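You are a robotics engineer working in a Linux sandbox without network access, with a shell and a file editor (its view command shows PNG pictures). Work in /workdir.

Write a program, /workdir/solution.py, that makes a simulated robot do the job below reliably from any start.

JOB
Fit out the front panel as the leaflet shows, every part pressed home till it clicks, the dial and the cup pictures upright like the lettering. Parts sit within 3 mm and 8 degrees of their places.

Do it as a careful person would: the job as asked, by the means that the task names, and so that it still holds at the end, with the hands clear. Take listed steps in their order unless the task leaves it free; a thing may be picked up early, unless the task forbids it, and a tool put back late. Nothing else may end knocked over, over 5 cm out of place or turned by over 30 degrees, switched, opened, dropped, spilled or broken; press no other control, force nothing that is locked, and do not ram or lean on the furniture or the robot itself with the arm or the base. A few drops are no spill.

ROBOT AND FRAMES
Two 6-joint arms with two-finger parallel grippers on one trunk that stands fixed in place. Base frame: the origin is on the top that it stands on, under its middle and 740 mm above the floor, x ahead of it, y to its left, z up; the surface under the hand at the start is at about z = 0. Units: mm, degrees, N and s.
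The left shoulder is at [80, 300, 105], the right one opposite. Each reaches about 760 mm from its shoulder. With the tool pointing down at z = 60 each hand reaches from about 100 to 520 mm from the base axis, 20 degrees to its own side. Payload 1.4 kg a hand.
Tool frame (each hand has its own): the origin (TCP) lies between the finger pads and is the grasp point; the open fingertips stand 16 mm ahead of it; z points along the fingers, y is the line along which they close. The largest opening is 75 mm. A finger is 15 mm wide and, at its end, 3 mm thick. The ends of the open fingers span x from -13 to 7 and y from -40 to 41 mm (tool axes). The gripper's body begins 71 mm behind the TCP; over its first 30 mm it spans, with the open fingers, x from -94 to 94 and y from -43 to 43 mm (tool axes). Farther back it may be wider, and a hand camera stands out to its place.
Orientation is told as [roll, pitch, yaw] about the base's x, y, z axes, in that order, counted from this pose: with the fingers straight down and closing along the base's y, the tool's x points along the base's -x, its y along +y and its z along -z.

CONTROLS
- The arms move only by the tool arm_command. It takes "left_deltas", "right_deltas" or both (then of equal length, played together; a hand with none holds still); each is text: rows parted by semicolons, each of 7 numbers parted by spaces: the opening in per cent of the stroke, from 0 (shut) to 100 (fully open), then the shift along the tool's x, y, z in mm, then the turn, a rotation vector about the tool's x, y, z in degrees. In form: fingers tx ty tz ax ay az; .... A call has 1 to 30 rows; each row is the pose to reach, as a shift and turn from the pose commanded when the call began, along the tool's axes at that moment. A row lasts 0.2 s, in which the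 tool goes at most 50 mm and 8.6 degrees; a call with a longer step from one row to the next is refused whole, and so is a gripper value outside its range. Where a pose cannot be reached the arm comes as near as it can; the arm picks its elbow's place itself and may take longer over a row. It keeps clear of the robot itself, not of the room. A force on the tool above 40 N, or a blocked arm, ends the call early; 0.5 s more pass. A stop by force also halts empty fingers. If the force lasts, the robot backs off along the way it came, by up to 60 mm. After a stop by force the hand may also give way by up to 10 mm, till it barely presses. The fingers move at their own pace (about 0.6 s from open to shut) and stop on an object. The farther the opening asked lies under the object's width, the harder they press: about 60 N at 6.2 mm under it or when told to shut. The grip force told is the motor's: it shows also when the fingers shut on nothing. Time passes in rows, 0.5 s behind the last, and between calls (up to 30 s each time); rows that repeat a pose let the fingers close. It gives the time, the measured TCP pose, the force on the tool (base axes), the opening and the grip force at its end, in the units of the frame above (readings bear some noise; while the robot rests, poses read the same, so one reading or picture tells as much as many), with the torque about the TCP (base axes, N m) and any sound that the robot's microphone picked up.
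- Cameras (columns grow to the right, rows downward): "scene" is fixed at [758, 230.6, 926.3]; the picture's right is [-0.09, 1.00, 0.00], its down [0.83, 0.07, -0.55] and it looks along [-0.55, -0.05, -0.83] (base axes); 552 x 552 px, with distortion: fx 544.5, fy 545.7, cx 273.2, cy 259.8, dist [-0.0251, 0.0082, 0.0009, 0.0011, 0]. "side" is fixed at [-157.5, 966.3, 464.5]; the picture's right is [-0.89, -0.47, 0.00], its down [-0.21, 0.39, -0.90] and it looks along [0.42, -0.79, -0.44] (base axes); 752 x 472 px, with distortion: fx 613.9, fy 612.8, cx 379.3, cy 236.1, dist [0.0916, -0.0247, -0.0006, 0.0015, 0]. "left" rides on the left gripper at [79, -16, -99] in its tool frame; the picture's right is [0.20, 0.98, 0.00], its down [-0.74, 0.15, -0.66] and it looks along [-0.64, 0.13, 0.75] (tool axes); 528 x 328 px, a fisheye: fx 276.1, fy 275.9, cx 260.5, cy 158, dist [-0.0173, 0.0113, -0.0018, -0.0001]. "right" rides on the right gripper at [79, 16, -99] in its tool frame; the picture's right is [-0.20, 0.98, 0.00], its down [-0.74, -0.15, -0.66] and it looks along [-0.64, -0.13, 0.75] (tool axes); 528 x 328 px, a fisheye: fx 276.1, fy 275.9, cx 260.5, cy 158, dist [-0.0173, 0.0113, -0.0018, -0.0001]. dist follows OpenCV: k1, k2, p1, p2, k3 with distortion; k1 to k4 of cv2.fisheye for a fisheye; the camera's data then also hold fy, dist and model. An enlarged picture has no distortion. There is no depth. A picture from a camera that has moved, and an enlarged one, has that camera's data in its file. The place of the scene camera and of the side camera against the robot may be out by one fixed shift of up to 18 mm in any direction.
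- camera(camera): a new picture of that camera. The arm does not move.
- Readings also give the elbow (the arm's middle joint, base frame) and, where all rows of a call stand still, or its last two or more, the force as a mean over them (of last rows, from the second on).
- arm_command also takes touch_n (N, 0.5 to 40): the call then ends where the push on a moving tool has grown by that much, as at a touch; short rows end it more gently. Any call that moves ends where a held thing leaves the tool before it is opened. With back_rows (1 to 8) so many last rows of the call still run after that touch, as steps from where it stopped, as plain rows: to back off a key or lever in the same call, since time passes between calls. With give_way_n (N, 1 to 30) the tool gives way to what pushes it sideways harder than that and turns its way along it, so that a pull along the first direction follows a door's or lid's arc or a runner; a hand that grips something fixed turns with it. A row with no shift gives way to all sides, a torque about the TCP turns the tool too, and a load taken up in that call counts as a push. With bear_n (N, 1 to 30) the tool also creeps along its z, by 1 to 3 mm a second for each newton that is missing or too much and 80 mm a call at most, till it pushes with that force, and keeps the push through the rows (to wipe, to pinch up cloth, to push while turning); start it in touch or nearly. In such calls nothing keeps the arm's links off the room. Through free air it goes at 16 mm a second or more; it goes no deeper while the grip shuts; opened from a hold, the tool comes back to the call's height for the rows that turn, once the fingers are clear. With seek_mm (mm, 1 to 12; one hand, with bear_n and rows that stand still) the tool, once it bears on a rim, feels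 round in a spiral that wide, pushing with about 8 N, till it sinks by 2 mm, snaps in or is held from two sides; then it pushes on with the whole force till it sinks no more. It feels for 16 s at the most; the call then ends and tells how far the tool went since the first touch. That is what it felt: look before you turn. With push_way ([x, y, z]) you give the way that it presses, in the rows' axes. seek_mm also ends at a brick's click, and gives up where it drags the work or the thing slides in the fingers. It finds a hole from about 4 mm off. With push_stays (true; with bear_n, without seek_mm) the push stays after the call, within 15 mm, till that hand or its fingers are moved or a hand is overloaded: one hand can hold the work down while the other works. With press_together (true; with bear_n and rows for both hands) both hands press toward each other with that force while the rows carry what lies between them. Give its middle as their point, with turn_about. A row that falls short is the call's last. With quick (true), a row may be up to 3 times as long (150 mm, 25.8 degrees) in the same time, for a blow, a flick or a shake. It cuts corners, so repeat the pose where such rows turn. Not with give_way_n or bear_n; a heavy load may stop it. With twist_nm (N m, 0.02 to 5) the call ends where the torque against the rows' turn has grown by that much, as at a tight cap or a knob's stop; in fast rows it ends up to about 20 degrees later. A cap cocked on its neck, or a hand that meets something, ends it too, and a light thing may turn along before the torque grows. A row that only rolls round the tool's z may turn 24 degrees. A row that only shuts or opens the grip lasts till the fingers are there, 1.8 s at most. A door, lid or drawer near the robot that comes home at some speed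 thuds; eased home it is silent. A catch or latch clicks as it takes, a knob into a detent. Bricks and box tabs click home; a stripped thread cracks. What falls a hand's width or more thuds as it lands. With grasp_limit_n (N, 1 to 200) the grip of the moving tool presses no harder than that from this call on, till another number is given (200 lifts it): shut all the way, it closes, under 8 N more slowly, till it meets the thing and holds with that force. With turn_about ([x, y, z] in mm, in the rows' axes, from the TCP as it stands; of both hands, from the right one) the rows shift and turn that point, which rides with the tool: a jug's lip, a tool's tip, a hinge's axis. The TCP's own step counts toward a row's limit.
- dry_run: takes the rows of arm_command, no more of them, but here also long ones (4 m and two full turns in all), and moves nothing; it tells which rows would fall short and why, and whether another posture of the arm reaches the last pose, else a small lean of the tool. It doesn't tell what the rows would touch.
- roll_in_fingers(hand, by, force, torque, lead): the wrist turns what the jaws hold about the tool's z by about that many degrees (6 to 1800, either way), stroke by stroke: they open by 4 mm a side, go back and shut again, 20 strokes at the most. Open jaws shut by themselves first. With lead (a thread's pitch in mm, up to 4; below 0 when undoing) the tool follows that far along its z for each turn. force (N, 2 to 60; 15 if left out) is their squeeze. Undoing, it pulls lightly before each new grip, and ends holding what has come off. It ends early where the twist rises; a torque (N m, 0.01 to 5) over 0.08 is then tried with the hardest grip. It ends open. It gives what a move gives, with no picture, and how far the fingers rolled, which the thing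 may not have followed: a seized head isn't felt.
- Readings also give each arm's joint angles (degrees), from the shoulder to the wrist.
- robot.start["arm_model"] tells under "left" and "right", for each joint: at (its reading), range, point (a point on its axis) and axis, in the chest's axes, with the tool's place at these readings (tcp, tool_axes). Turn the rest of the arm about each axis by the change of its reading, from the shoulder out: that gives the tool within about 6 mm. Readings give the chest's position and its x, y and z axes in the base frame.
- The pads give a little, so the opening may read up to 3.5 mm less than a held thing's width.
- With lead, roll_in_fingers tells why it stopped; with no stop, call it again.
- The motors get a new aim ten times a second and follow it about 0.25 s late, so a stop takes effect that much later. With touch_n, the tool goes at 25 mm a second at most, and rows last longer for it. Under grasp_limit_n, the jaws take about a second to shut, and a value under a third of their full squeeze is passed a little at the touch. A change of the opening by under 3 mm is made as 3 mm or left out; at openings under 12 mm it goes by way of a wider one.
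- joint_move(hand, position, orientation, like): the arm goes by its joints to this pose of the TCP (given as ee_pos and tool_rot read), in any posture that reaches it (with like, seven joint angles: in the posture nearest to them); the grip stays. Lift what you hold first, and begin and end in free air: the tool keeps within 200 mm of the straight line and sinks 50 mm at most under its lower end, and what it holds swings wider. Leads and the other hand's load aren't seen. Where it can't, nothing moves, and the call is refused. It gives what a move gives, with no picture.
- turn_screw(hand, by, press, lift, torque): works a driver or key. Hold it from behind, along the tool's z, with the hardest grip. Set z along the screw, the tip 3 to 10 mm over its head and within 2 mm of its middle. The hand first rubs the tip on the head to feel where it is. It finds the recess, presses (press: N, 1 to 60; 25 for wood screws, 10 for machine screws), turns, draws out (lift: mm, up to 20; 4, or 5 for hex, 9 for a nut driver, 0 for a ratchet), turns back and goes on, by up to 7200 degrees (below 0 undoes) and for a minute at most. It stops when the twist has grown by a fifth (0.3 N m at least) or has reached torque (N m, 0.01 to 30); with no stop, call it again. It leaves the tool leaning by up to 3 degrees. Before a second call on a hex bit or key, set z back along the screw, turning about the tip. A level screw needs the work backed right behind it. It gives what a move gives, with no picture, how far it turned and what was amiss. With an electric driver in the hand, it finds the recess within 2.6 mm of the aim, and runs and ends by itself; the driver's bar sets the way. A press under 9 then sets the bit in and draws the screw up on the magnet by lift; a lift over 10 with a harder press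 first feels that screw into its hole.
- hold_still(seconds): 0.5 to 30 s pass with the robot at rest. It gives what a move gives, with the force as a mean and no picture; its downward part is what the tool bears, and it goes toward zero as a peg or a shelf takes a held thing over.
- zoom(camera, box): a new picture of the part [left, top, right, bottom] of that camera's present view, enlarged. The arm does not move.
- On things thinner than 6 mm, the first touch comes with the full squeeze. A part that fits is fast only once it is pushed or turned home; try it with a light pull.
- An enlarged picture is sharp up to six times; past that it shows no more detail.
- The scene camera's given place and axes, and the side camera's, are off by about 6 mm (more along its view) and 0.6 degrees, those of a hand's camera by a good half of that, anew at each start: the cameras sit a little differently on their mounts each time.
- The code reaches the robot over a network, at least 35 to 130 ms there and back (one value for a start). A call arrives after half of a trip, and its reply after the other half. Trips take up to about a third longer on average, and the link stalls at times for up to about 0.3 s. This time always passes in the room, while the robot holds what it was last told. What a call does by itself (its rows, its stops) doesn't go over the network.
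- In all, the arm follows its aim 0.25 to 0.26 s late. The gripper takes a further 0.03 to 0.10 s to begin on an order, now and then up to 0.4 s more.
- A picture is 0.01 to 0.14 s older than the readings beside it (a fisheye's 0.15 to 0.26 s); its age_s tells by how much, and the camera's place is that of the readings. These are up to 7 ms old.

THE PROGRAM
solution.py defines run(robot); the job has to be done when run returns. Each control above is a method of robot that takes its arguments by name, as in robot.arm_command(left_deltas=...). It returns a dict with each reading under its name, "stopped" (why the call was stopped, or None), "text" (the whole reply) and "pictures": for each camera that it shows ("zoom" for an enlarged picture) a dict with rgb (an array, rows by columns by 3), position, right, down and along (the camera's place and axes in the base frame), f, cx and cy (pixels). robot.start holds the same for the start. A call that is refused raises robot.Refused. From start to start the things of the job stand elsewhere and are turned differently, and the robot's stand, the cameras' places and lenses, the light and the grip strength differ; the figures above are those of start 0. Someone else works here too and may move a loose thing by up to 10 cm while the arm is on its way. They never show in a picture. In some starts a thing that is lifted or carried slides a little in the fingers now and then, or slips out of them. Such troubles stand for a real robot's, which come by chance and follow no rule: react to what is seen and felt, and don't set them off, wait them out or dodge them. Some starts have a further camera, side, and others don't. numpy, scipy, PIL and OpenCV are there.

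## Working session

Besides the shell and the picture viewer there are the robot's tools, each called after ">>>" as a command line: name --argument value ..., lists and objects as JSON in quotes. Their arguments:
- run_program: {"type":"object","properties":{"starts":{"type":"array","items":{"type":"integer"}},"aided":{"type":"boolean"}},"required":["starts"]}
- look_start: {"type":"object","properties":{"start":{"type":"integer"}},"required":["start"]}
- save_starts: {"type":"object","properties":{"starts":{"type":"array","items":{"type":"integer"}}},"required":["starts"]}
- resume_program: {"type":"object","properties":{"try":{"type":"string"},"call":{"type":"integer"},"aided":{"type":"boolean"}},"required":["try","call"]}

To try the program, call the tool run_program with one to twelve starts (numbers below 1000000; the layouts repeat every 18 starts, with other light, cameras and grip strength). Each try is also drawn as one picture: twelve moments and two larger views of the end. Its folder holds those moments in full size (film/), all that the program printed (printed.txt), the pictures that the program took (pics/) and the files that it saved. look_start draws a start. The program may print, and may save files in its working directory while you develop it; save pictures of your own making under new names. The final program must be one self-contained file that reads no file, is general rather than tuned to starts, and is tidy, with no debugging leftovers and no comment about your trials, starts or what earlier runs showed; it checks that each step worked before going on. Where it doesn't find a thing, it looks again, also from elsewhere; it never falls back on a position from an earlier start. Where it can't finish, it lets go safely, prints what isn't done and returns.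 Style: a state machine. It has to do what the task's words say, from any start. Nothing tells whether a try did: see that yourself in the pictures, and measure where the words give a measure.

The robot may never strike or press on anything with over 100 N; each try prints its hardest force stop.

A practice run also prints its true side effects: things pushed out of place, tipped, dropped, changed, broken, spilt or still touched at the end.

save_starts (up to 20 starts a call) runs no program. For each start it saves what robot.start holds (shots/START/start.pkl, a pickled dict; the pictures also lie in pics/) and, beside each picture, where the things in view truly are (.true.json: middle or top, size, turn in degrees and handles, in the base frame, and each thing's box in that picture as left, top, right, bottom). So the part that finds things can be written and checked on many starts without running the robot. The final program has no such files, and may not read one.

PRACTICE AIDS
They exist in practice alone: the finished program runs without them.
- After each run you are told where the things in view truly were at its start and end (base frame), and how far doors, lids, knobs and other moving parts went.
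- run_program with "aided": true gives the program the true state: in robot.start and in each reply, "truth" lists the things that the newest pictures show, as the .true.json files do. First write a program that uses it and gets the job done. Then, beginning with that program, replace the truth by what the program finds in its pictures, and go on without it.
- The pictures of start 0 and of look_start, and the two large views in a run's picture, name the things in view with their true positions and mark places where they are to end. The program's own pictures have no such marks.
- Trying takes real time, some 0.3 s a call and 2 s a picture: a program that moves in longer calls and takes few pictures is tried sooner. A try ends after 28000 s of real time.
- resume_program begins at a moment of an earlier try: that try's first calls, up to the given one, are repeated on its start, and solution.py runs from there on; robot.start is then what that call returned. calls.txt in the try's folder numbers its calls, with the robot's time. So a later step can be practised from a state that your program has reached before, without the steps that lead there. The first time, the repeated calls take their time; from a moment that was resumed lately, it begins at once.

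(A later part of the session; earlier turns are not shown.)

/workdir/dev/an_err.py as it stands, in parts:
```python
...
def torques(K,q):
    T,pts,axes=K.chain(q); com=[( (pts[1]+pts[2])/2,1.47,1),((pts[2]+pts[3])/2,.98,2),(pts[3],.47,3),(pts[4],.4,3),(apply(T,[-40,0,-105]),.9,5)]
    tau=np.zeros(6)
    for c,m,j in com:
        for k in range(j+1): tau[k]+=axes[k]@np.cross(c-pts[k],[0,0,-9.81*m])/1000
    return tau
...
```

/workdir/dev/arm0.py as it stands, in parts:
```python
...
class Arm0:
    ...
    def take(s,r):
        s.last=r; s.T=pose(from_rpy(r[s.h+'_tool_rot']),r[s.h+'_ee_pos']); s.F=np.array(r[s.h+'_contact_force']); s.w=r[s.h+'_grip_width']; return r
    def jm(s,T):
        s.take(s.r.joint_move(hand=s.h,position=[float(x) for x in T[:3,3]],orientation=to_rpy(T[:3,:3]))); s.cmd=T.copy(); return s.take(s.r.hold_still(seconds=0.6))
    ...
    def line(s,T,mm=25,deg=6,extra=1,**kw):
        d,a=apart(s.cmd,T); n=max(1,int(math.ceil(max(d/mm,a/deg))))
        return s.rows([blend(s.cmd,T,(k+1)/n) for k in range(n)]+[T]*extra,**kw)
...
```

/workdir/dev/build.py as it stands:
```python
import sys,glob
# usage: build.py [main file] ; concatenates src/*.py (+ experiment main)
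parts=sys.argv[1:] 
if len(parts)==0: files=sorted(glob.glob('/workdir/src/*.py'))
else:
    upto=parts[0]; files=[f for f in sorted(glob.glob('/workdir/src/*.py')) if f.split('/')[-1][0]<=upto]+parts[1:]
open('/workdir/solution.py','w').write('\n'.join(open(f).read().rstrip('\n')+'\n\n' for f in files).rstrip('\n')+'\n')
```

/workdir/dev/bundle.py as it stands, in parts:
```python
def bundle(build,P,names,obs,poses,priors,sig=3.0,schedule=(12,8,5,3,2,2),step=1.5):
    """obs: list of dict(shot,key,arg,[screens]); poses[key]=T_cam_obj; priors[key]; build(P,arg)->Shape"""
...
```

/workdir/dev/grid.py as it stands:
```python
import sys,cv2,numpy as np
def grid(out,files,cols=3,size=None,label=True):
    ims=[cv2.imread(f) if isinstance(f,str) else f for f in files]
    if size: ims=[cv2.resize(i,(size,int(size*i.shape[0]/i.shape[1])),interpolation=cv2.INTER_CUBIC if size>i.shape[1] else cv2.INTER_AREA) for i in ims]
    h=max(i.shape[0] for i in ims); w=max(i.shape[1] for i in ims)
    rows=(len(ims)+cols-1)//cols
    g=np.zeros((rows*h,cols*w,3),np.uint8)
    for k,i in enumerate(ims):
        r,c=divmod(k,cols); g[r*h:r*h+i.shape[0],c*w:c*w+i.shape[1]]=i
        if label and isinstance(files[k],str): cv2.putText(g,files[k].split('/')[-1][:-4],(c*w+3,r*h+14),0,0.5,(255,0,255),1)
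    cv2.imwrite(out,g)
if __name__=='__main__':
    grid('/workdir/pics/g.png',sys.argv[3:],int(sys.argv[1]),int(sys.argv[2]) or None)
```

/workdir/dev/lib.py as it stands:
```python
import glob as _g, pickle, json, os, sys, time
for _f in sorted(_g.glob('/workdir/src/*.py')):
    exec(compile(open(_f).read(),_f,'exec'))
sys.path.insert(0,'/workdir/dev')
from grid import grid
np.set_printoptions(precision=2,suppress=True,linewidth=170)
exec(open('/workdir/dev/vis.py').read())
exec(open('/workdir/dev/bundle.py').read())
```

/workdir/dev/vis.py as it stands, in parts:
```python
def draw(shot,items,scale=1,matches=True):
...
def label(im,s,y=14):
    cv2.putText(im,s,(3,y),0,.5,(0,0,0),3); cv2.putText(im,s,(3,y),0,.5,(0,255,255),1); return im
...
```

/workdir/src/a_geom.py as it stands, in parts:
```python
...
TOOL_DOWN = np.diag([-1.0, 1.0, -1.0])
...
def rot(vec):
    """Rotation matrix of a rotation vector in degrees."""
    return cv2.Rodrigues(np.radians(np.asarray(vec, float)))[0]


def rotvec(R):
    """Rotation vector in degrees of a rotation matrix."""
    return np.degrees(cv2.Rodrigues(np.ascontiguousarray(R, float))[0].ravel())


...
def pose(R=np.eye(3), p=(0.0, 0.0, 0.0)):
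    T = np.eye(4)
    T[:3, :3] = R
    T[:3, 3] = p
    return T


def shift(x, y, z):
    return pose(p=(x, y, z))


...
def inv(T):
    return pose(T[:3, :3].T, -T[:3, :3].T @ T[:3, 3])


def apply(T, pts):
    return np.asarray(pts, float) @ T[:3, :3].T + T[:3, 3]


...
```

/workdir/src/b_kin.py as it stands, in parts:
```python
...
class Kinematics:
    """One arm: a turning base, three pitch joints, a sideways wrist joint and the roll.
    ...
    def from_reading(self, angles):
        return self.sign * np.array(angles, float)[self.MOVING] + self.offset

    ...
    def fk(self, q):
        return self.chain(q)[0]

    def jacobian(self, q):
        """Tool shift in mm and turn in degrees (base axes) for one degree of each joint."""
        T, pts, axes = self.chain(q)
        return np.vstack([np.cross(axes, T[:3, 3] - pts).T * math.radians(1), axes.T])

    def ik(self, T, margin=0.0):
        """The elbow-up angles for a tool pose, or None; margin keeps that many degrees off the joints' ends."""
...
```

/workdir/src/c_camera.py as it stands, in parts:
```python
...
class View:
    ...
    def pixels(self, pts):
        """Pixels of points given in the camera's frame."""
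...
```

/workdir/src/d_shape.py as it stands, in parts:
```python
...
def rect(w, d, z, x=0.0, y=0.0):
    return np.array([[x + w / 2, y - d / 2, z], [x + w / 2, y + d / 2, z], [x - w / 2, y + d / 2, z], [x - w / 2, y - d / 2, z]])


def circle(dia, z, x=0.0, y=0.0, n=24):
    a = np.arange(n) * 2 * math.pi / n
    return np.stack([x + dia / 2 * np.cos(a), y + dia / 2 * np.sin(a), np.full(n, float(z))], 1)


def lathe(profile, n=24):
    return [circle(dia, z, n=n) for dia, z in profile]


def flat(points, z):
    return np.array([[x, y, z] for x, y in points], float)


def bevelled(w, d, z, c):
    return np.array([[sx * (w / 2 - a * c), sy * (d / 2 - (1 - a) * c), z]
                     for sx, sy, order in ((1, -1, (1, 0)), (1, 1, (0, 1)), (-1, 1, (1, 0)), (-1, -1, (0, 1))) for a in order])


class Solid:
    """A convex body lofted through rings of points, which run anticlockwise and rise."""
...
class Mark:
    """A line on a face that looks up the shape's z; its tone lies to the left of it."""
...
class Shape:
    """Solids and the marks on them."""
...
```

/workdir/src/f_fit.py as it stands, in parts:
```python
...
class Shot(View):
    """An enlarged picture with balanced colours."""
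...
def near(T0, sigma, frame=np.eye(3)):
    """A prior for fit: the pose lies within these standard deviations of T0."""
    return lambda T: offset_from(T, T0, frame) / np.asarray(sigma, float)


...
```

View /workdir/pics/g.png

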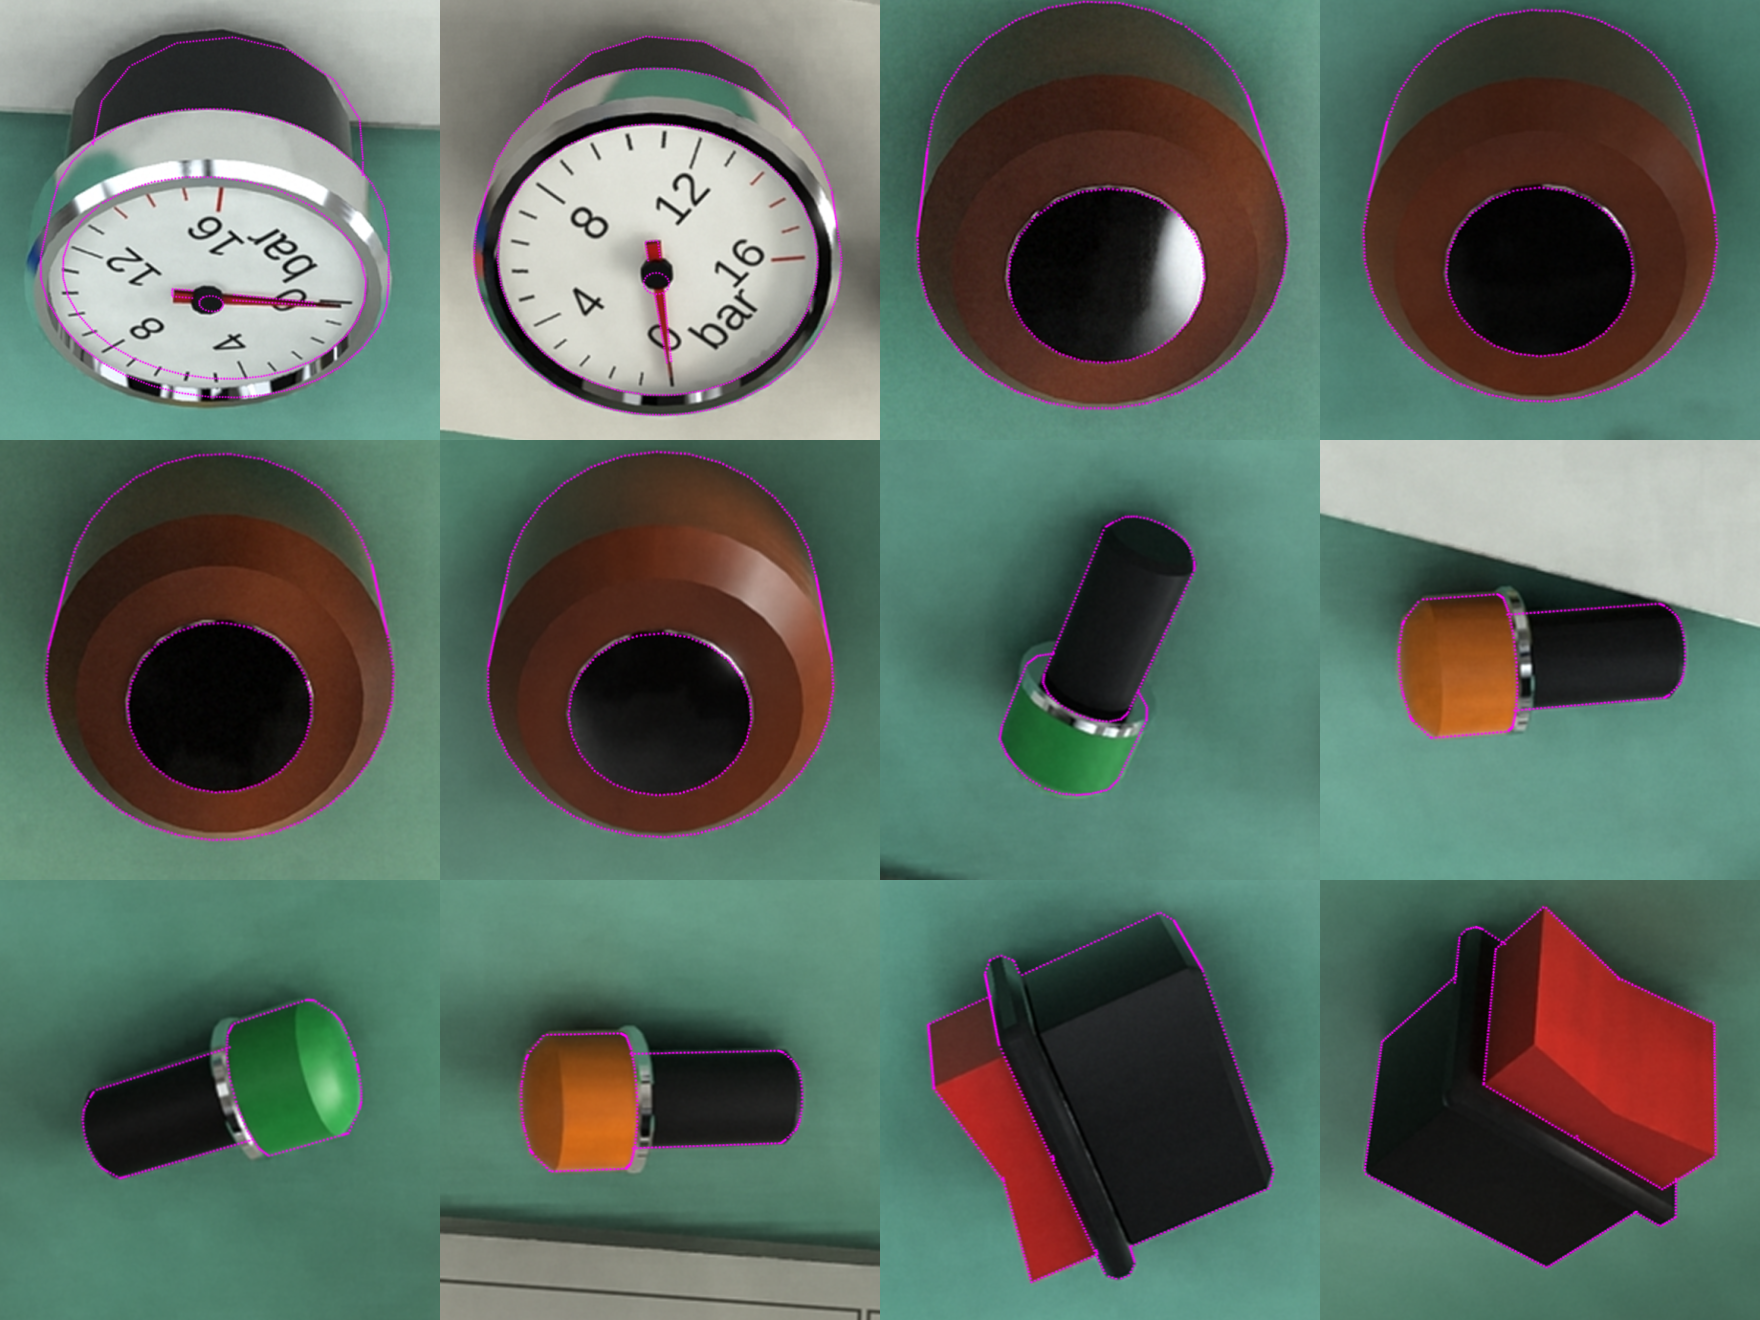

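```bash
cd /workdir && cat > src/e_models.py <<'E'
# --------------------------------------------------------------------------- the parts, the panel and the hand
def cup(x, half, foot, top):
    """The outlines of a cup picture: its body without the handle, and its saucer."""
    return [[(x - foot, -3.9), (x + foot, -3.9), (x + half, top), (x - half, top)],
            [(x - half, -5.9), (x + half, -5.9), (x + half, -4.8), (x - half, -4.8)]]


CAP_PICTURES = {
    "white": ("black", cup(-0.45, 4.6, 2.7, 1.4)),
    "yellow": ("black", cup(-0.45, 4.6, 2.7, 5.4)),
    "green": ("white", cup(-4.75, 2.95, 1.75, 1.4) + cup(3.85, 2.95, 1.75, 1.4)),
    "blue": ("white", cup(-4.75, 2.95, 1.75, 5.4) + cup(3.85, 2.95, 1.75, 5.4)),
    "red": ("white", [[(-3.8, -3.8), (3.8, -3.8), (3.8, 3.8), (-3.8, 3.8)]]),
}


def cap_shape(colour):
    ink, outlines = CAP_PICTURES[colour]
    rings = [bevelled(20.4, 18.4, -8.5, 0.01), bevelled(22, 20, -7.7, 0.8), bevelled(22, 20, 7.7, 0.8), bevelled(20.4, 18.4, 8.5, 0.01)]
    return Shape([Solid(colour, rings)], [Mark(ink, flat(o, 8.5)) for o in outlines])


def gauge_shape():
    def needle(*points):
        return Mark("red", flat(points, 15.9) @ rot((0, 0, 225)).T, closed=False)
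    return Shape([Solid("black", lathe([(42.8, -17.5), (45.8, -16), (45.8, 4.6)], 16)),
                  Solid("chrome", lathe([(54, 4.6), (54, 15.3), (51.7, 16.9)], 32), opaque=False),
                  Solid("chrome", lathe([(54, 4.6), (54, 13.6)], 16), outlined=False)],
                 [Mark("white", circle(47.2, 14.6, n=32)), needle((3, -0.7), (16, -0.35)), needle((16, 0.35), (3, 0.7)),
                  needle((-3, 0.9), (-6.2, 0.9), (-6.2, -0.9), (-3, -0.9))])


def lens_shape(tone):
    return Shape([Solid("black", lathe([(9, -17), (11.5, -15.5), (11.5, 3)], 16)),
                  Solid("chrome", lathe([(18, 3), (18, 4.8)], 16), outlined=False),
                  Solid(tone, lathe([(16.5, 4.8), (16.5, 14.2), (11.9, 16.3), (5, 17)], 16))])


def rocker_shape():
    def paddle(side):
        foot = rect(21, 14, 7.5, 0, 7 * side)
        return Solid("red", [foot, np.array([[x, y, 14 + 2.5 * abs(y) / 14] for x, y, _ in foot])])
    flange = [bevelled(24.5, 32.5, 3.5, 0.01), bevelled(27, 35, 4.75, 1.25), bevelled(27, 35, 6.25, 1.25), bevelled(24.5, 32.5, 7.5, 0.01)]
    return Shape([Solid("black", [rect(19, 27, -16.5), rect(21.4, 29.4, -15.3), rect(21.4, 29.4, 3.5)]),
                  Solid("black", flange), paddle(1), paddle(-1)])


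def knob_shape():
    return Shape([Solid("brown", lathe([(41.8, -14), (42, 8.5), (33, 13)], 32))], [Mark("brown", circle(21.7, 14)[::-1])])


def finger_shape(opening):
    """Both fingers and the plate that carries them, in the tool's frame."""
    def ring(side, z):
        front, rear = np.interp(z, [-62, 10.3, 16], [9.4, 8.2, 7.1]), np.interp(z, [-62, -50.4, 5.3, 16], [-70, -61, -15, -4])
        inner, outer = np.interp(z, [-50.4, -12, 16], [2.7, 0.7, -0.2]), np.interp(z, [-50.4, -12, 16], [21.9, 6.3, 2.0])
        return rect(front - rear, outer - inner, z, (front + rear) / 2, side * (opening + inner + outer) / 2)
    solids = [Solid("dark", [rect(100, 130, z, -44) for z in (-100, -62)], outlined=False)]
    for side in (-1, 1):
        solids += [Solid("dark", [ring(side, z) for z in (-62, -50.4)], outlined=False),
                   Solid("dark", [ring(side, z) for z in (-50.4, -12)]), Solid("dark", [ring(side, z) for z in (-12, 5.3, 10.3, 16)])]
    return Shape(solids)
E
cat > /tmp/a.py <<'E'
exec(open('/workdir/dev/lib.py').read())
ims=[]; fs=finger_shape(75); rng=np.random.default_rng(0)
def wire(im,sh,T,x,y,z,col):
    V=np.array([[a,b,c] for a in x for b in y for c in z]); u=(sh.pixels(apply(T,V))+.5)*1.5-.5
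    for i in range(8):
        for j in range(i):
            if (V[i]!=V[j]).sum()==1: cv2.line(im,tuple(np.int32(u[i]*16)),tuple(np.int32(u[j]*16)),col,1,cv2.LINE_AA,4)
for s in (10,14):
  D=pickle.load(open(f'runs/007_start{s}/data.pkl','rb'))
  for o in D['out']:
    if o['name']=='gripper' and (s==14 or o['cam']=='scene'):
        sh=Shot(o['pic']); T0=inv(sh.T)@o['T']; best=None
        for k in range(80):
            f=Fit([sh],fs,shift(*rng.normal(0,12,3)*[1,1,0])@T0,near(T0,[20,20,5,2,2,2]),(12,8,4,3),3)
            if best is None or f.support*f.count>best.support*best.count: best=f
        sh.rgb=(255*(sh.rgb/255.)**.55).astype(np.uint8)
        im=draw(sh,[(fs,best.T)],1.5); wire(im,sh,best.T,(-94,6),(-43,43),(-71,-90),(0,255,255)); wire(im,sh,best.T,(67,94),(-29,-3),(-85,-113),(0,0,255)); wire(im,sh,best.T,(-74,-14),(-30,30),(-90,-166),(255,255,0))
        ims.append(label(im,'%.2f'%best.support))
grid('pics/g.png',ims[:6],3,660)
E
python3 /tmp/a.py
```

```text
(no output)
```

View /workdir/pics/g.png

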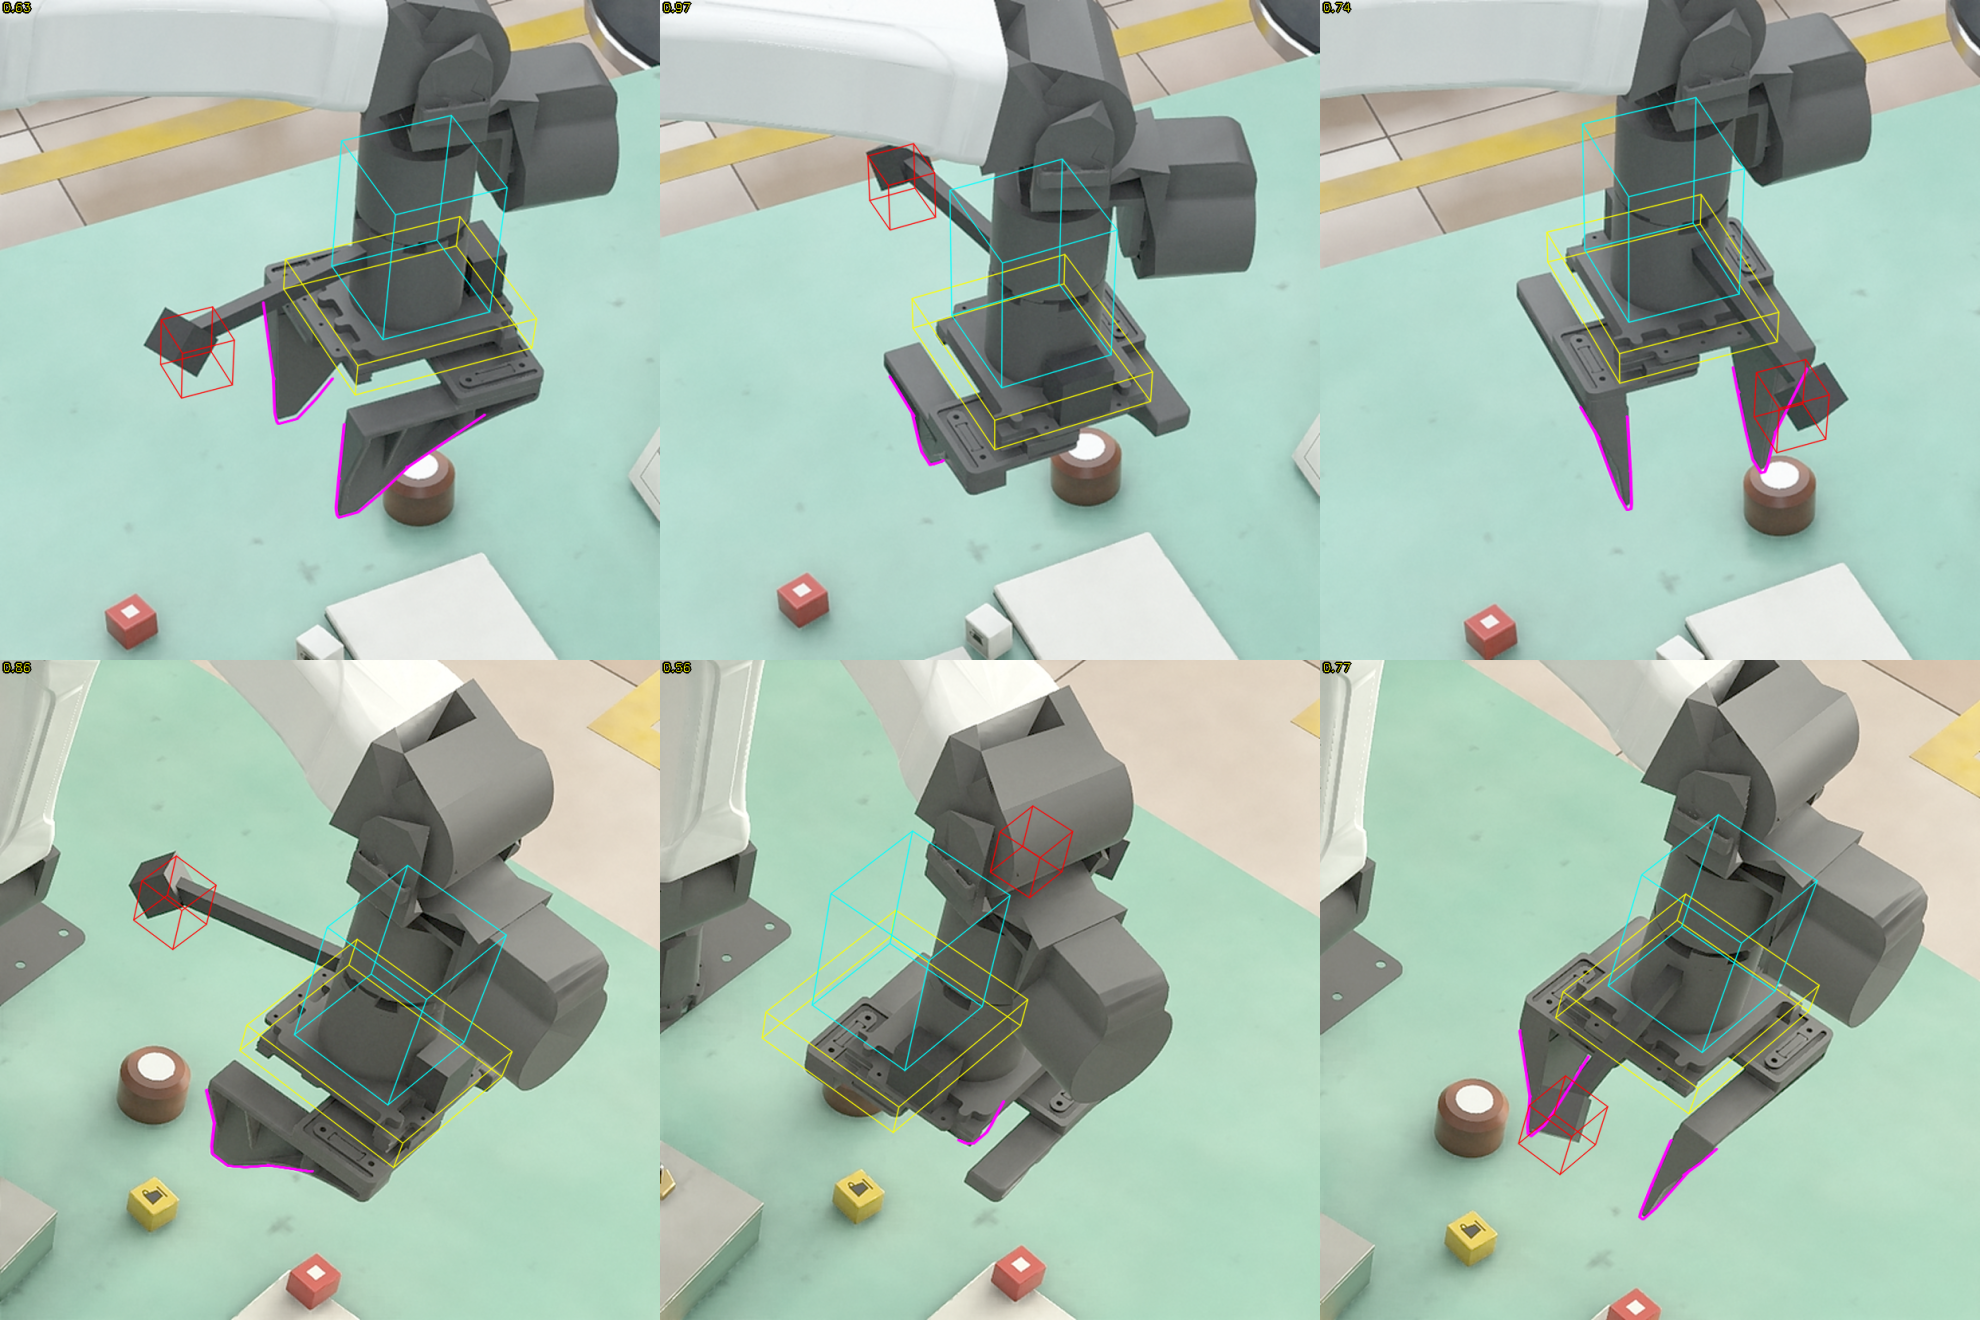

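```bash
cd /workdir
cat > dev/x4.py <<'E'
def run(robot):
    rng=np.random.default_rng(5); log=[]
    A={h:Arm0(robot,h) for h in ('left','right')}
    def both(qs_by_hand):
        kw={}
        for h,qs in qs_by_hand.items():
            a=A[h]; txt=[]
            for q in qs:
                D=inv(a.cmd)@a.K.fk(q); txt.append('100 '+' '.join(f'{v:.3f}' for v in list(D[:3,3])+list(rotvec(D[:3,:3]))))
            a.cmd=a.K.fk(qs[-1]); kw[h+'_deltas']='; '.join(txt)
        r=robot.arm_command(**kw)
        for a in A.values(): a.take(r)
        return r
    rd=lambda h:A[h].K.from_reading(A[h].last[h+'_joint angles'])
    db=np.array([.6,1,1,.85,.8,.8])
    for k in range(7):
        for h,s in (('left',1),('right',-1)):
            a=A[h]
            while True:
                az=s*rng.uniform(-15,70); r=rng.uniform(180,400)
                T=pose(rot((0,0,az+rng.uniform(-90,90)))@TOOL_DOWN@rot((0,rng.uniform(-30,30),0)),[60+r*math.cos(math.radians(az)),s*300+r*math.sin(math.radians(az)),100])
                if a.K.ik(T,10) is not None and T[0,3]<400: break
            a.jm(T)
        for h in A: A[h].take(A['right'].last)
        qc={h:A[h].K.ik(A[h].cmd) for h in A}
        for j in range(12):
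            n=int(rng.choice([1,2,4])); hold=int(rng.choice([0,1,3])); plan={}; q0={h:rd(h) for h in A}; d={}
            for h in A:
                d[h]=rng.choice([0,0.15,0.3,0.6,1.2],6)*rng.choice([-1,1],6)
                plan[h]=[q0[h]+d[h]*(i+1)/n+db*np.sign(d[h]) for i in range(n)]; plan[h]+=[plan[h][-1]]*hold
            r=both(plan); q1={h:rd(h) for h in A}; T1={h:A[h].T for h in A}; F={h:r[h+'_contact_force']+r[h+'_moment'] for h in A}
            r=robot.hold_still(seconds=1.0)
            for a in A.values(): a.take(r)
            for h in A:
                log.append(dict(h=h,k=k,n=n,hold=hold,q0=q0[h],d=d[h],qc=plan[h][-1],qc0=qc[h],q1=q1[h],q2=rd(h),T1=T1[h],T2=A[h].T,F=F[h])); qc[h]=plan[h][-1]
    print(r['text'])
    pickle.dump(dict(log=log,model=robot.start['arm_model']),open('data.pkl','wb'))
E
python3 dev/build.py c dev/arm0.py dev/x4.py
```

```text
(no output)
```

>>> run_program --starts '[10,14]' --aided true

```text
start 10: the program ran to its end; ended at 286 s after 196 calls; force stops 0; side effects: none; picture: runs/008_start10/film.png
truly, at the start (base frame, mm): front panel middle [234.0, -10.0, 27.0], turned -88.0 degrees; white button cap middle [306.0, 236.0, 10.0], turned 107.0 degrees; yellow button cap middle [359.0, 61.0, 17.0], turned 74.0 degrees; green button cap middle [474.0, 58.0, 9.0], turned 125.0 degrees; blue button cap middle [116.0, 171.0, 9.0], turned -177.0 degrees; red button cap middle [220.0, 302.0, 9.0], turned -165.0 degrees; panel gauge middle [439.0, -203.0, 23.0], turned -136.0 degrees; green pilot lens middle [472.0, -1.0, 8.0], turned 124.0 degrees; orange pilot lens middle [442.0, -69.0, 8.0], turned 44.0 degrees; mains rocker middle [335.0, -312.0, 13.0], turned 97.0 degrees; walnut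 knob middle [409.0, 331.0, 14.0], turned 166.0 degrees; walnut knob middle [231.0, -309.0, 14.0], turned 90.0 degrees; kitting board middle [377.0, 147.0, 4.0], turned -88.0 degrees; kitting board middle [380.0, -126.0, 15.0], turned -90.0 degrees; leaflet middle [622.0, 85.0, 133.0], turned -90.0 degrees; parts bin middle [640.0, -530.0, 30.0], turned -90.0 degrees
truly, at the end (base frame, mm): front panel middle [234.0, -10.0, 27.0], turned -88.0 degrees; white button cap middle [306.0, 236.0, 10.0], turned 107.0 degrees; yellow button cap middle [359.0, 61.0, 17.0], turned 74.0 degrees; green button cap middle [474.0, 58.0, 9.0], turned 125.0 degrees; blue button cap middle [116.0, 171.0, 9.0], turned -177.0 degrees; red button cap middle [220.0, 302.0, 9.0], turned -165.0 degrees; panel gauge middle [439.0, -203.0, 23.0], turned -136.0 degrees; green pilot lens middle [472.0, -1.0, 8.0], turned 124.0 degrees; orange pilot lens middle [442.0, -69.0, 8.0], turned 44.0 degrees; mains rocker middle [335.0, -312.0, 13.0], turned 97.0 degrees; walnut knob middle [409.0, 331.0, 14.0], turned 166.0 degrees; walnut knob middle [231.0, -309.0, 14.0], turned 90.0 degrees; kitting board middle [377.0, 147.0, 4.0], turned -88.0 degrees
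t: 286.1
left_ee_pos: [225.8, 308.9, 105.2]
left_tool_rot: [2.2, -12.7, -53.3]
left_contact_force: [1.0, -0.8, 1.9]
left_mean force: [1.65, -1.2, 2.36]
left_moment: [0.05, 0.05, 0.0]
left_grip_width: 75.0
left_grip_force: 0.1
left_joint angles: [0.0, -27.0, 0.0, 128.6, 69.0, 81.1, -52.3]
left_elbow: [-40.0, 300.1, 340.1]
right_ee_pos: [146.9, -515.2, 92.7]
right_tool_rot: [-4.8, -10.0, -110.8]
right_contact_force: [-1.1, 1.1, 0.1]
right_mean force: [-1.37, 1.08, 0.1]
right_moment: [0.01, -0.07, -0.02]
right_grip_width: 75.0
right_grip_force: 0.0
right_joint angles: [-67.9, -5.1, 0.0, 115.8, 65.2, 100.3, 43.0]
right_elbow: [59.0, -296.8, 367.9]
chest position: [-0.2, -0.2, 105.1]
chest axes: [[1.0, 0.0, 0.0], [0.0, 1.0, 0.0], [0.0, 0.0, 1.0]]

start 14: the program ran to its end; ended at 280 s after 196 calls; force stops 0; side effects: none; picture: runs/008_start14/film.png
truly, at the start (base frame, mm): front panel middle [217.0, -26.0, 27.0], turned -84.0 degrees; white button cap middle [501.0, 164.0, 9.0], turned -25.0 degrees; yellow button cap middle [270.0, 258.0, 9.0], turned 171.0 degrees; green button cap middle [438.0, 219.0, 17.0], turned 20.0 degrees; blue button cap middle [394.0, 163.0, 17.0], turned -66.0 degrees; red button cap middle [374.0, 275.0, 17.0], turned 85.0 degrees; panel gauge middle [366.0, -133.0, 26.0], turned 159.0 degrees; green pilot lens middle [479.0, -214.0, 8.0], turned -6.0 degrees; orange pilot lens middle [502.0, -140.0, 8.0], turned 29.0 degrees; mains rocker middle [500.0, -287.0, 13.0], turned -50.0 degrees; walnut knob middle [211.0, 325.0, 14.0], turned -163.0 degrees; walnut knob middle [197.0, -372.0, 14.0], turned 109.0 degrees; kitting board middle [405.0, 155.0, 4.0], turned -90.0 degrees; kitting board middle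 [381.0, -124.0, 15.0], turned -82.0 degrees; brass union nut middle [584.0, -563.0, 12.0], turned 131.0 degrees; parts bin middle [640.0, -530.0, 30.0], turned -90.0 degrees
truly, at the end (base frame, mm): front panel middle [217.0, -26.0, 27.0], turned -84.0 degrees; white button cap middle [501.0, 164.0, 9.0], turned -25.0 degrees; yellow button cap middle [270.0, 258.0, 9.0], turned 171.0 degrees; green button cap middle [438.0, 219.0, 17.0], turned 20.0 degrees; blue button cap middle [394.0, 163.0, 17.0], turned -66.0 degrees; red button cap middle [374.0, 275.0, 17.0], turned 85.0 degrees; panel gauge middle [366.0, -133.0, 26.0], turned 159.0 degrees; green pilot lens middle [479.0, -214.0, 8.0], turned -6.0 degrees; orange pilot lens middle [502.0, -140.0, 8.0], turned 29.0 degrees; mains rocker middle [500.0, -287.0, 13.0], turned -50.0 degrees; walnut knob middle [211.0, 325.0, 14.0], turned -163.0 degrees; walnut knob middle [197.0, -372.0, 14.0], turned 109.0 degrees; kitting board middle [405.0, 155.0, 4.0], turned -90.0 degrees
t: 279.7
left_ee_pos: [226.5, 304.7, 108.5]
left_tool_rot: [1.8, -11.5, -54.8]
left_contact_force: [0.8, -0.8, 2.6]
left_mean force: [1.37, -0.77, 2.5]
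left_moment: [0.04, 0.04, -0.07]
left_grip_width: 74.9
left_grip_force: 0.0
left_joint angles: [2.2, -25.8, 0.0, 127.1, 70.2, 82.0, -51.9]
left_elbow: [-35.0, 303.9, 342.8]
right_ee_pos: [144.0, -526.7, 93.1]
right_tool_rot: [-5.0, -10.7, -110.6]
right_contact_force: [-1.9, 0.4, 0.2]
right_mean force: [-1.43, 1.25, 0.27]
right_moment: [-0.01, -0.04, -0.03]
right_grip_width: 74.9
right_grip_force: 0.1
right_joint angles: [-69.1, -3.4, 0.0, 114.2, 64.5, 100.8, 41.5]
right_elbow: [61.9, -303.9, 368.9]
chest position: [-0.2, 0.1, 104.9]
chest axes: [[1.0, 0.0, 0.0], [0.0, 1.0, 0.0], [0.0, 0.0, 1.0]]
```

```bash
cd /workdir && cat > /tmp/a.py <<'E'
exec(open('/workdir/dev/lib.py').read())
for s in (10,14):
  L=pickle.load(open(f'runs/008_start{s}/data.pkl','rb'))['log']
  for h in ('left','right'):
    l=[x for x in L if x['h']==h]; A=lambda k:np.array([x[k] for x in l])
    d,q0,q1,q2,qc=A('d'),A('q0'),A('q1'),A('q2'),A('qc')
    print(s,h)
    for m in (0,.15,.3,.6,1.2):
        out=[]
        for j in range(6):
            k=np.isclose(abs(d[:,j]),m); sg=np.where(d[k,j]==0,1,np.sign(d[k,j])); e=(q2-q0)[k,j]*sg
            out.append('%5.2f±%.2f'%(e.mean(),e.std()))
        print('  want',m,' got',' '.join(out))
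    k=abs(d)>.5
    print('  lag+',np.array([(qc-q2)[d[:,j]>.5,j].mean() for j in range(6)]),'lag-',np.array([(qc-q2)[d[:,j]<-.5,j].mean() for j in range(6)]))
    print('  late motion by hold',[np.abs(q2-q1)[A('hold')==hh].mean(0).round(2) for hh in (0,1,3)])
E
python3 /tmp/a.py
```

```text
10 left
  want 0  got -0.00±0.13  0.01±0.06  0.07±0.09 -0.02±0.09 -0.01±0.09  0.00±0.07
  want 0.15  got  0.41±0.10  0.36±0.35  0.36±0.18  0.35±0.15  0.33±0.10  0.48±0.15
  want 0.3  got  0.49±0.15  0.42±0.30  0.46±0.19  0.51±0.16  0.43±0.12  0.61±0.12
  want 0.6  got  0.78±0.10  0.67±0.28  0.70±0.32  0.82±0.22  0.71±0.17  0.82±0.16
  want 1.2  got  1.41±0.16  1.42±0.26  1.35±0.35  1.33±0.19  1.31±0.12  1.49±0.17
  lag+ [0.38 0.82 0.57 0.64 0.66 0.55] lag- [-0.42 -0.89 -1.06 -0.7  -0.72 -0.55]
  late motion by hold [array([0.03, 0.04, 0.05, 0.09, 0.08, 0.11]), array([0.01, 0.01, 0.04, 0.01, 0.  , 0.03]), array([0.02, 0.02, 0.02, 0.01, 0.  , 0.02])]
10 right
  want 0  got -0.03±0.12 -0.01±0.06  0.01±0.05  0.02±0.09  0.02±0.09 -0.00±0.07
  want 0.15  got  0.43±0.13  0.49±0.21  0.39±0.19  0.42±0.17  0.30±0.10  0.42±0.13
  want 0.3  got  0.57±0.18  0.63±0.21  0.51±0.28  0.51±0.16  0.40±0.12  0.52±0.22
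  want 0.6  got  0.76±0.14  0.85±0.19  0.62±0.40  0.82±0.17  0.71±0.20  0.74±0.21
  want 1.2  got  1.47±0.19  1.45±0.26  1.33±0.22  1.36±0.25  1.36±0.16  1.36±0.19
  lag+ [0.38 0.71 0.61 0.56 0.67 0.62] lag- [-0.38 -0.77 -1.18 -0.76 -0.64 -0.67]
  late motion by hold [array([0.05, 0.05, 0.06, 0.06, 0.1 , 0.07]), array([0.04, 0.02, 0.04, 0.02, 0.04, 0.07]), array([0.01, 0.01, 0.02, 0.01, 0.01, 0.01])]
14 left
  want 0  got -0.01±0.11  0.04±0.08  0.05±0.08  0.01±0.07  0.00±0.10  0.01±0.05
  want 0.15  got  0.49±0.13  0.38±0.28  0.30±0.20  0.43±0.16  0.34±0.11  0.32±0.18
  want 0.3  got  0.63±0.18  0.48±0.28  0.41±0.24  0.64±0.17  0.46±0.09  0.47±0.18
  want 0.6  got  0.90±0.15  0.69±0.34  0.60±0.29  0.92±0.18  0.68±0.10  0.68±0.19
  want 1.2  got  1.39±0.12  1.28±0.27  1.26±0.29  1.54±0.26  1.24±0.15  1.23±0.18
  lag+ [0.37 0.89 0.75 0.47 0.75 0.77] lag- [-0.36 -0.94 -1.11 -0.57 -0.73 -0.72]
  late motion by hold [array([0.02, 0.07, 0.05, 0.11, 0.07, 0.07]), array([0.01, 0.02, 0.03, 0.02, 0.01, 0.03]), array([0.02, 0.01, 0.03, 0.02, 0.01, 0.  ])]
14 right
  want 0  got  0.02±0.13  0.02±0.04 -0.01±0.02  0.05±0.08  0.01±0.08  0.00±0.06
  want 0.15  got  0.35±0.15  0.47±0.14  0.32±0.19  0.27±0.13  0.34±0.12  0.48±0.20
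  want 0.3  got  0.51±0.19  0.66±0.15  0.51±0.19  0.43±0.14  0.50±0.17  0.52±0.21
  want 0.6  got  0.70±0.24  0.89±0.15  0.79±0.25  0.74±0.25  0.84±0.15  0.80±0.24
  want 1.2  got  1.34±0.21  1.50±0.23  1.39±0.21  1.20±0.28  1.45±0.15  1.43±0.20
  lag+ [0.43 0.62 0.62 0.69 0.54 0.59] lag- [-0.55 -0.76 -0.95 -0.89 -0.56 -0.56]
  late motion by hold [array([0.03, 0.08, 0.04, 0.09, 0.12, 0.11]), array([0.02, 0.03, 0.04, 0.04, 0.04, 0.05]), array([0.01, 0.01, 0.03, 0.02, 0.01, 0.01])]
```

```bash
cd /workdir && cat > /tmp/a.py <<'E'
exec(open('/workdir/dev/lib.py').read())
exec(open('/workdir/dev/an_err.py').read().split("if __name__")[0].split("\n",2)[2])
D=pickle.load(open(f'runs/008_start10/data.pkl','rb')); L=D['log']
h='left'; K=Kinematics(D['model'][h],np.array([0,0,105.])); l=[x for x in L if x['h']==h]; A=lambda k:np.array([x[k] for x in l])
d,q0,q1,q2,qc,k=A('d'),A('q0'),A('q1'),A('q2'),A('qc'),A('k')
qi=np.array([K.ik(T) for T in A('T2')]); print('ik-read',(qi-q2).std(0),(qi-q2).mean(0))
for kk in range(7):
    m=k==kk; print(kk,q2[m].mean(0).round(0),'tau',torques(K,q2[m][0]))
    for j in (0,1,2): print('    j',j,'+',(qc-q2)[m&(d[:,j]>0),j].round(2),' -',(qc-q2)[m&(d[:,j]<0),j].round(2))
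# stiffness from force
F=A('F'); tau=np.array([K.jacobian(q).T@np.concatenate([f[:3]/1000/math.radians(1),f[3:]]) for q,f in zip(q1,F)])
for j in range(6):
    c=np.polyfit((qc-q1)[:,j],tau[:,j],1); print(j,c,(tau[:,j]-np.polyval(c,(qc-q1)[:,j])).std())
E
python3 /tmp/a.py
```

```text
ik-read [0.04 0.05 0.06 0.05 0.04 0.05] [ 0.01 -0.01  0.01 -0.04 -0.    0.  ]
0 [53. 19. 75. 76.  0. -2.] tau [ 0.    8.46  5.85  0.27  0.01 -0.  ]
    j 0 + [0.4 0.4 0.3]  - [-0.45 -0.4  -0.3  -0.4  -0.4  -0.2 ]
    j 1 + [0.9  1.   0.7  0.8  1.05]  - [-1.1  -1.05 -1.3  -1.2  -1.2 ]
    j 2 + [0.7  0.65]  - [-0.95 -0.65 -0.9  -0.9  -1.3  -1.1 ]
1 [ 47.  17.  83.  81.  -0. -11.] tau [ 0.    8.05  5.59  0.02 -0.01  0.  ]
    j 0 + [0.35 0.35 0.6  0.6 ]  - [-0.3 -0.4 -0.3 -0.4]
    j 1 + [0.55 0.9  1.1  0.95 1.   0.9  0.9 ]  - [-1.1 -1.1 -1.2 -1.4]
    j 2 + [0.8  0.4  0.3  0.6  0.45 0.65 0.75]  - [-0.75 -1.   -1.2  -0.8  -0.9 ]
2 [ 30. -22. 113.  70.  -6. -16.] tau [0.   2.21 6.03 0.44 0.03 0.  ]
    j 0 + [0.6  0.5  0.45 0.25 0.2  0.2  0.6 ]  - [-0.7  -0.7  -0.35]
    j 1 + [0.25 0.2  0.3  0.4  0.8  0.3  0.15]  - [-0.8  -0.7  -0.25 -0.5  -0.8 ]
    j 2 + [0.95 1.  ]  - [-1.  -1.  -1.3 -1.2 -1.1 -1.1 -1. ]
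3 [ 21.   9.  91.  76.  -3. -22.] tau [ 0.    6.87  5.66  0.1   0.01 -0.  ]
    j 0 + [0.4  0.2  0.25 0.5  0.2 ]  - [-0.7  -0.3  -0.35 -0.45 -0.05]
    j 1 + [0.9  0.9  0.7  1.   1.05]  - [-1.2  -1.1  -1.2  -0.8  -1.3  -1.15]
    j 2 + [1.  0.6 0.4 0.5 0.6 0.5]  - [-0.95 -0.8  -0.8  -1.05 -0.4 ]
4 [ 20.  15.  81.  90.   3. -54.] tau [ 0.    7.57  5.5  -0.07 -0.04 -0.  ]
    j 0 + [0.35 0.4 ]  - [-0.4  -0.45 -0.5  -0.4  -0.35 -0.4  -0.3 ]
    j 1 + [0.4  0.6  0.65 1.2  0.8 ]  - [-1.2  -1.15 -1.05 -1.   -1.1 ]
    j 2 + [0.65 0.7  0.85 0.3 ]  - [-1.1  -0.6  -0.55 -0.7  -1.2  -1.  ]
5 [ 52.  18.  75.  85. -22. -78.] tau [ 0.    8.33  5.65  0.07  0.16 -0.  ]
    j 0 + [0.4  0.4  0.4  0.3  0.45]  - [-0.3 -0.4 -0.6]
    j 1 + [0.85 1.   1.05 0.8  0.9  1.   0.8 ]  - [-1.   -1.05 -1.  ]
    j 2 + [0.7 0.6]  - [-0.85 -1.2  -1.05 -0.8  -1.3  -1.5 ]
6 [ -0. -23. 113.  82.   9.  54.] tau [ 0.    2.61  5.8   0.21 -0.07 -0.  ]
    j 0 + [0.1  0.45 0.25]  - [-0.25 -0.25 -0.5 ]
    j 1 + [0.6]  - [-0.8  -0.35 -0.7  -0.5  -0.6  -0.3  -0.3 ]
    j 2 + [0.7 0.6 0.6 0.7 0.4]  - [-1.5  -0.95 -1.   -1.1  -1.2  -1.2 ]
0 [-0.54  0.01] 0.21341342758672122
1 [-0.07  0.14] 0.506773506629014
2 [-1.23 -0.1 ] 0.5882142734719971
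3 [-0.    0.12] 0.7475292739594036
4 [-0.05 -0.02] 0.1757500042472691
5 [-0.06  0.02] 0.09614504140932424
```

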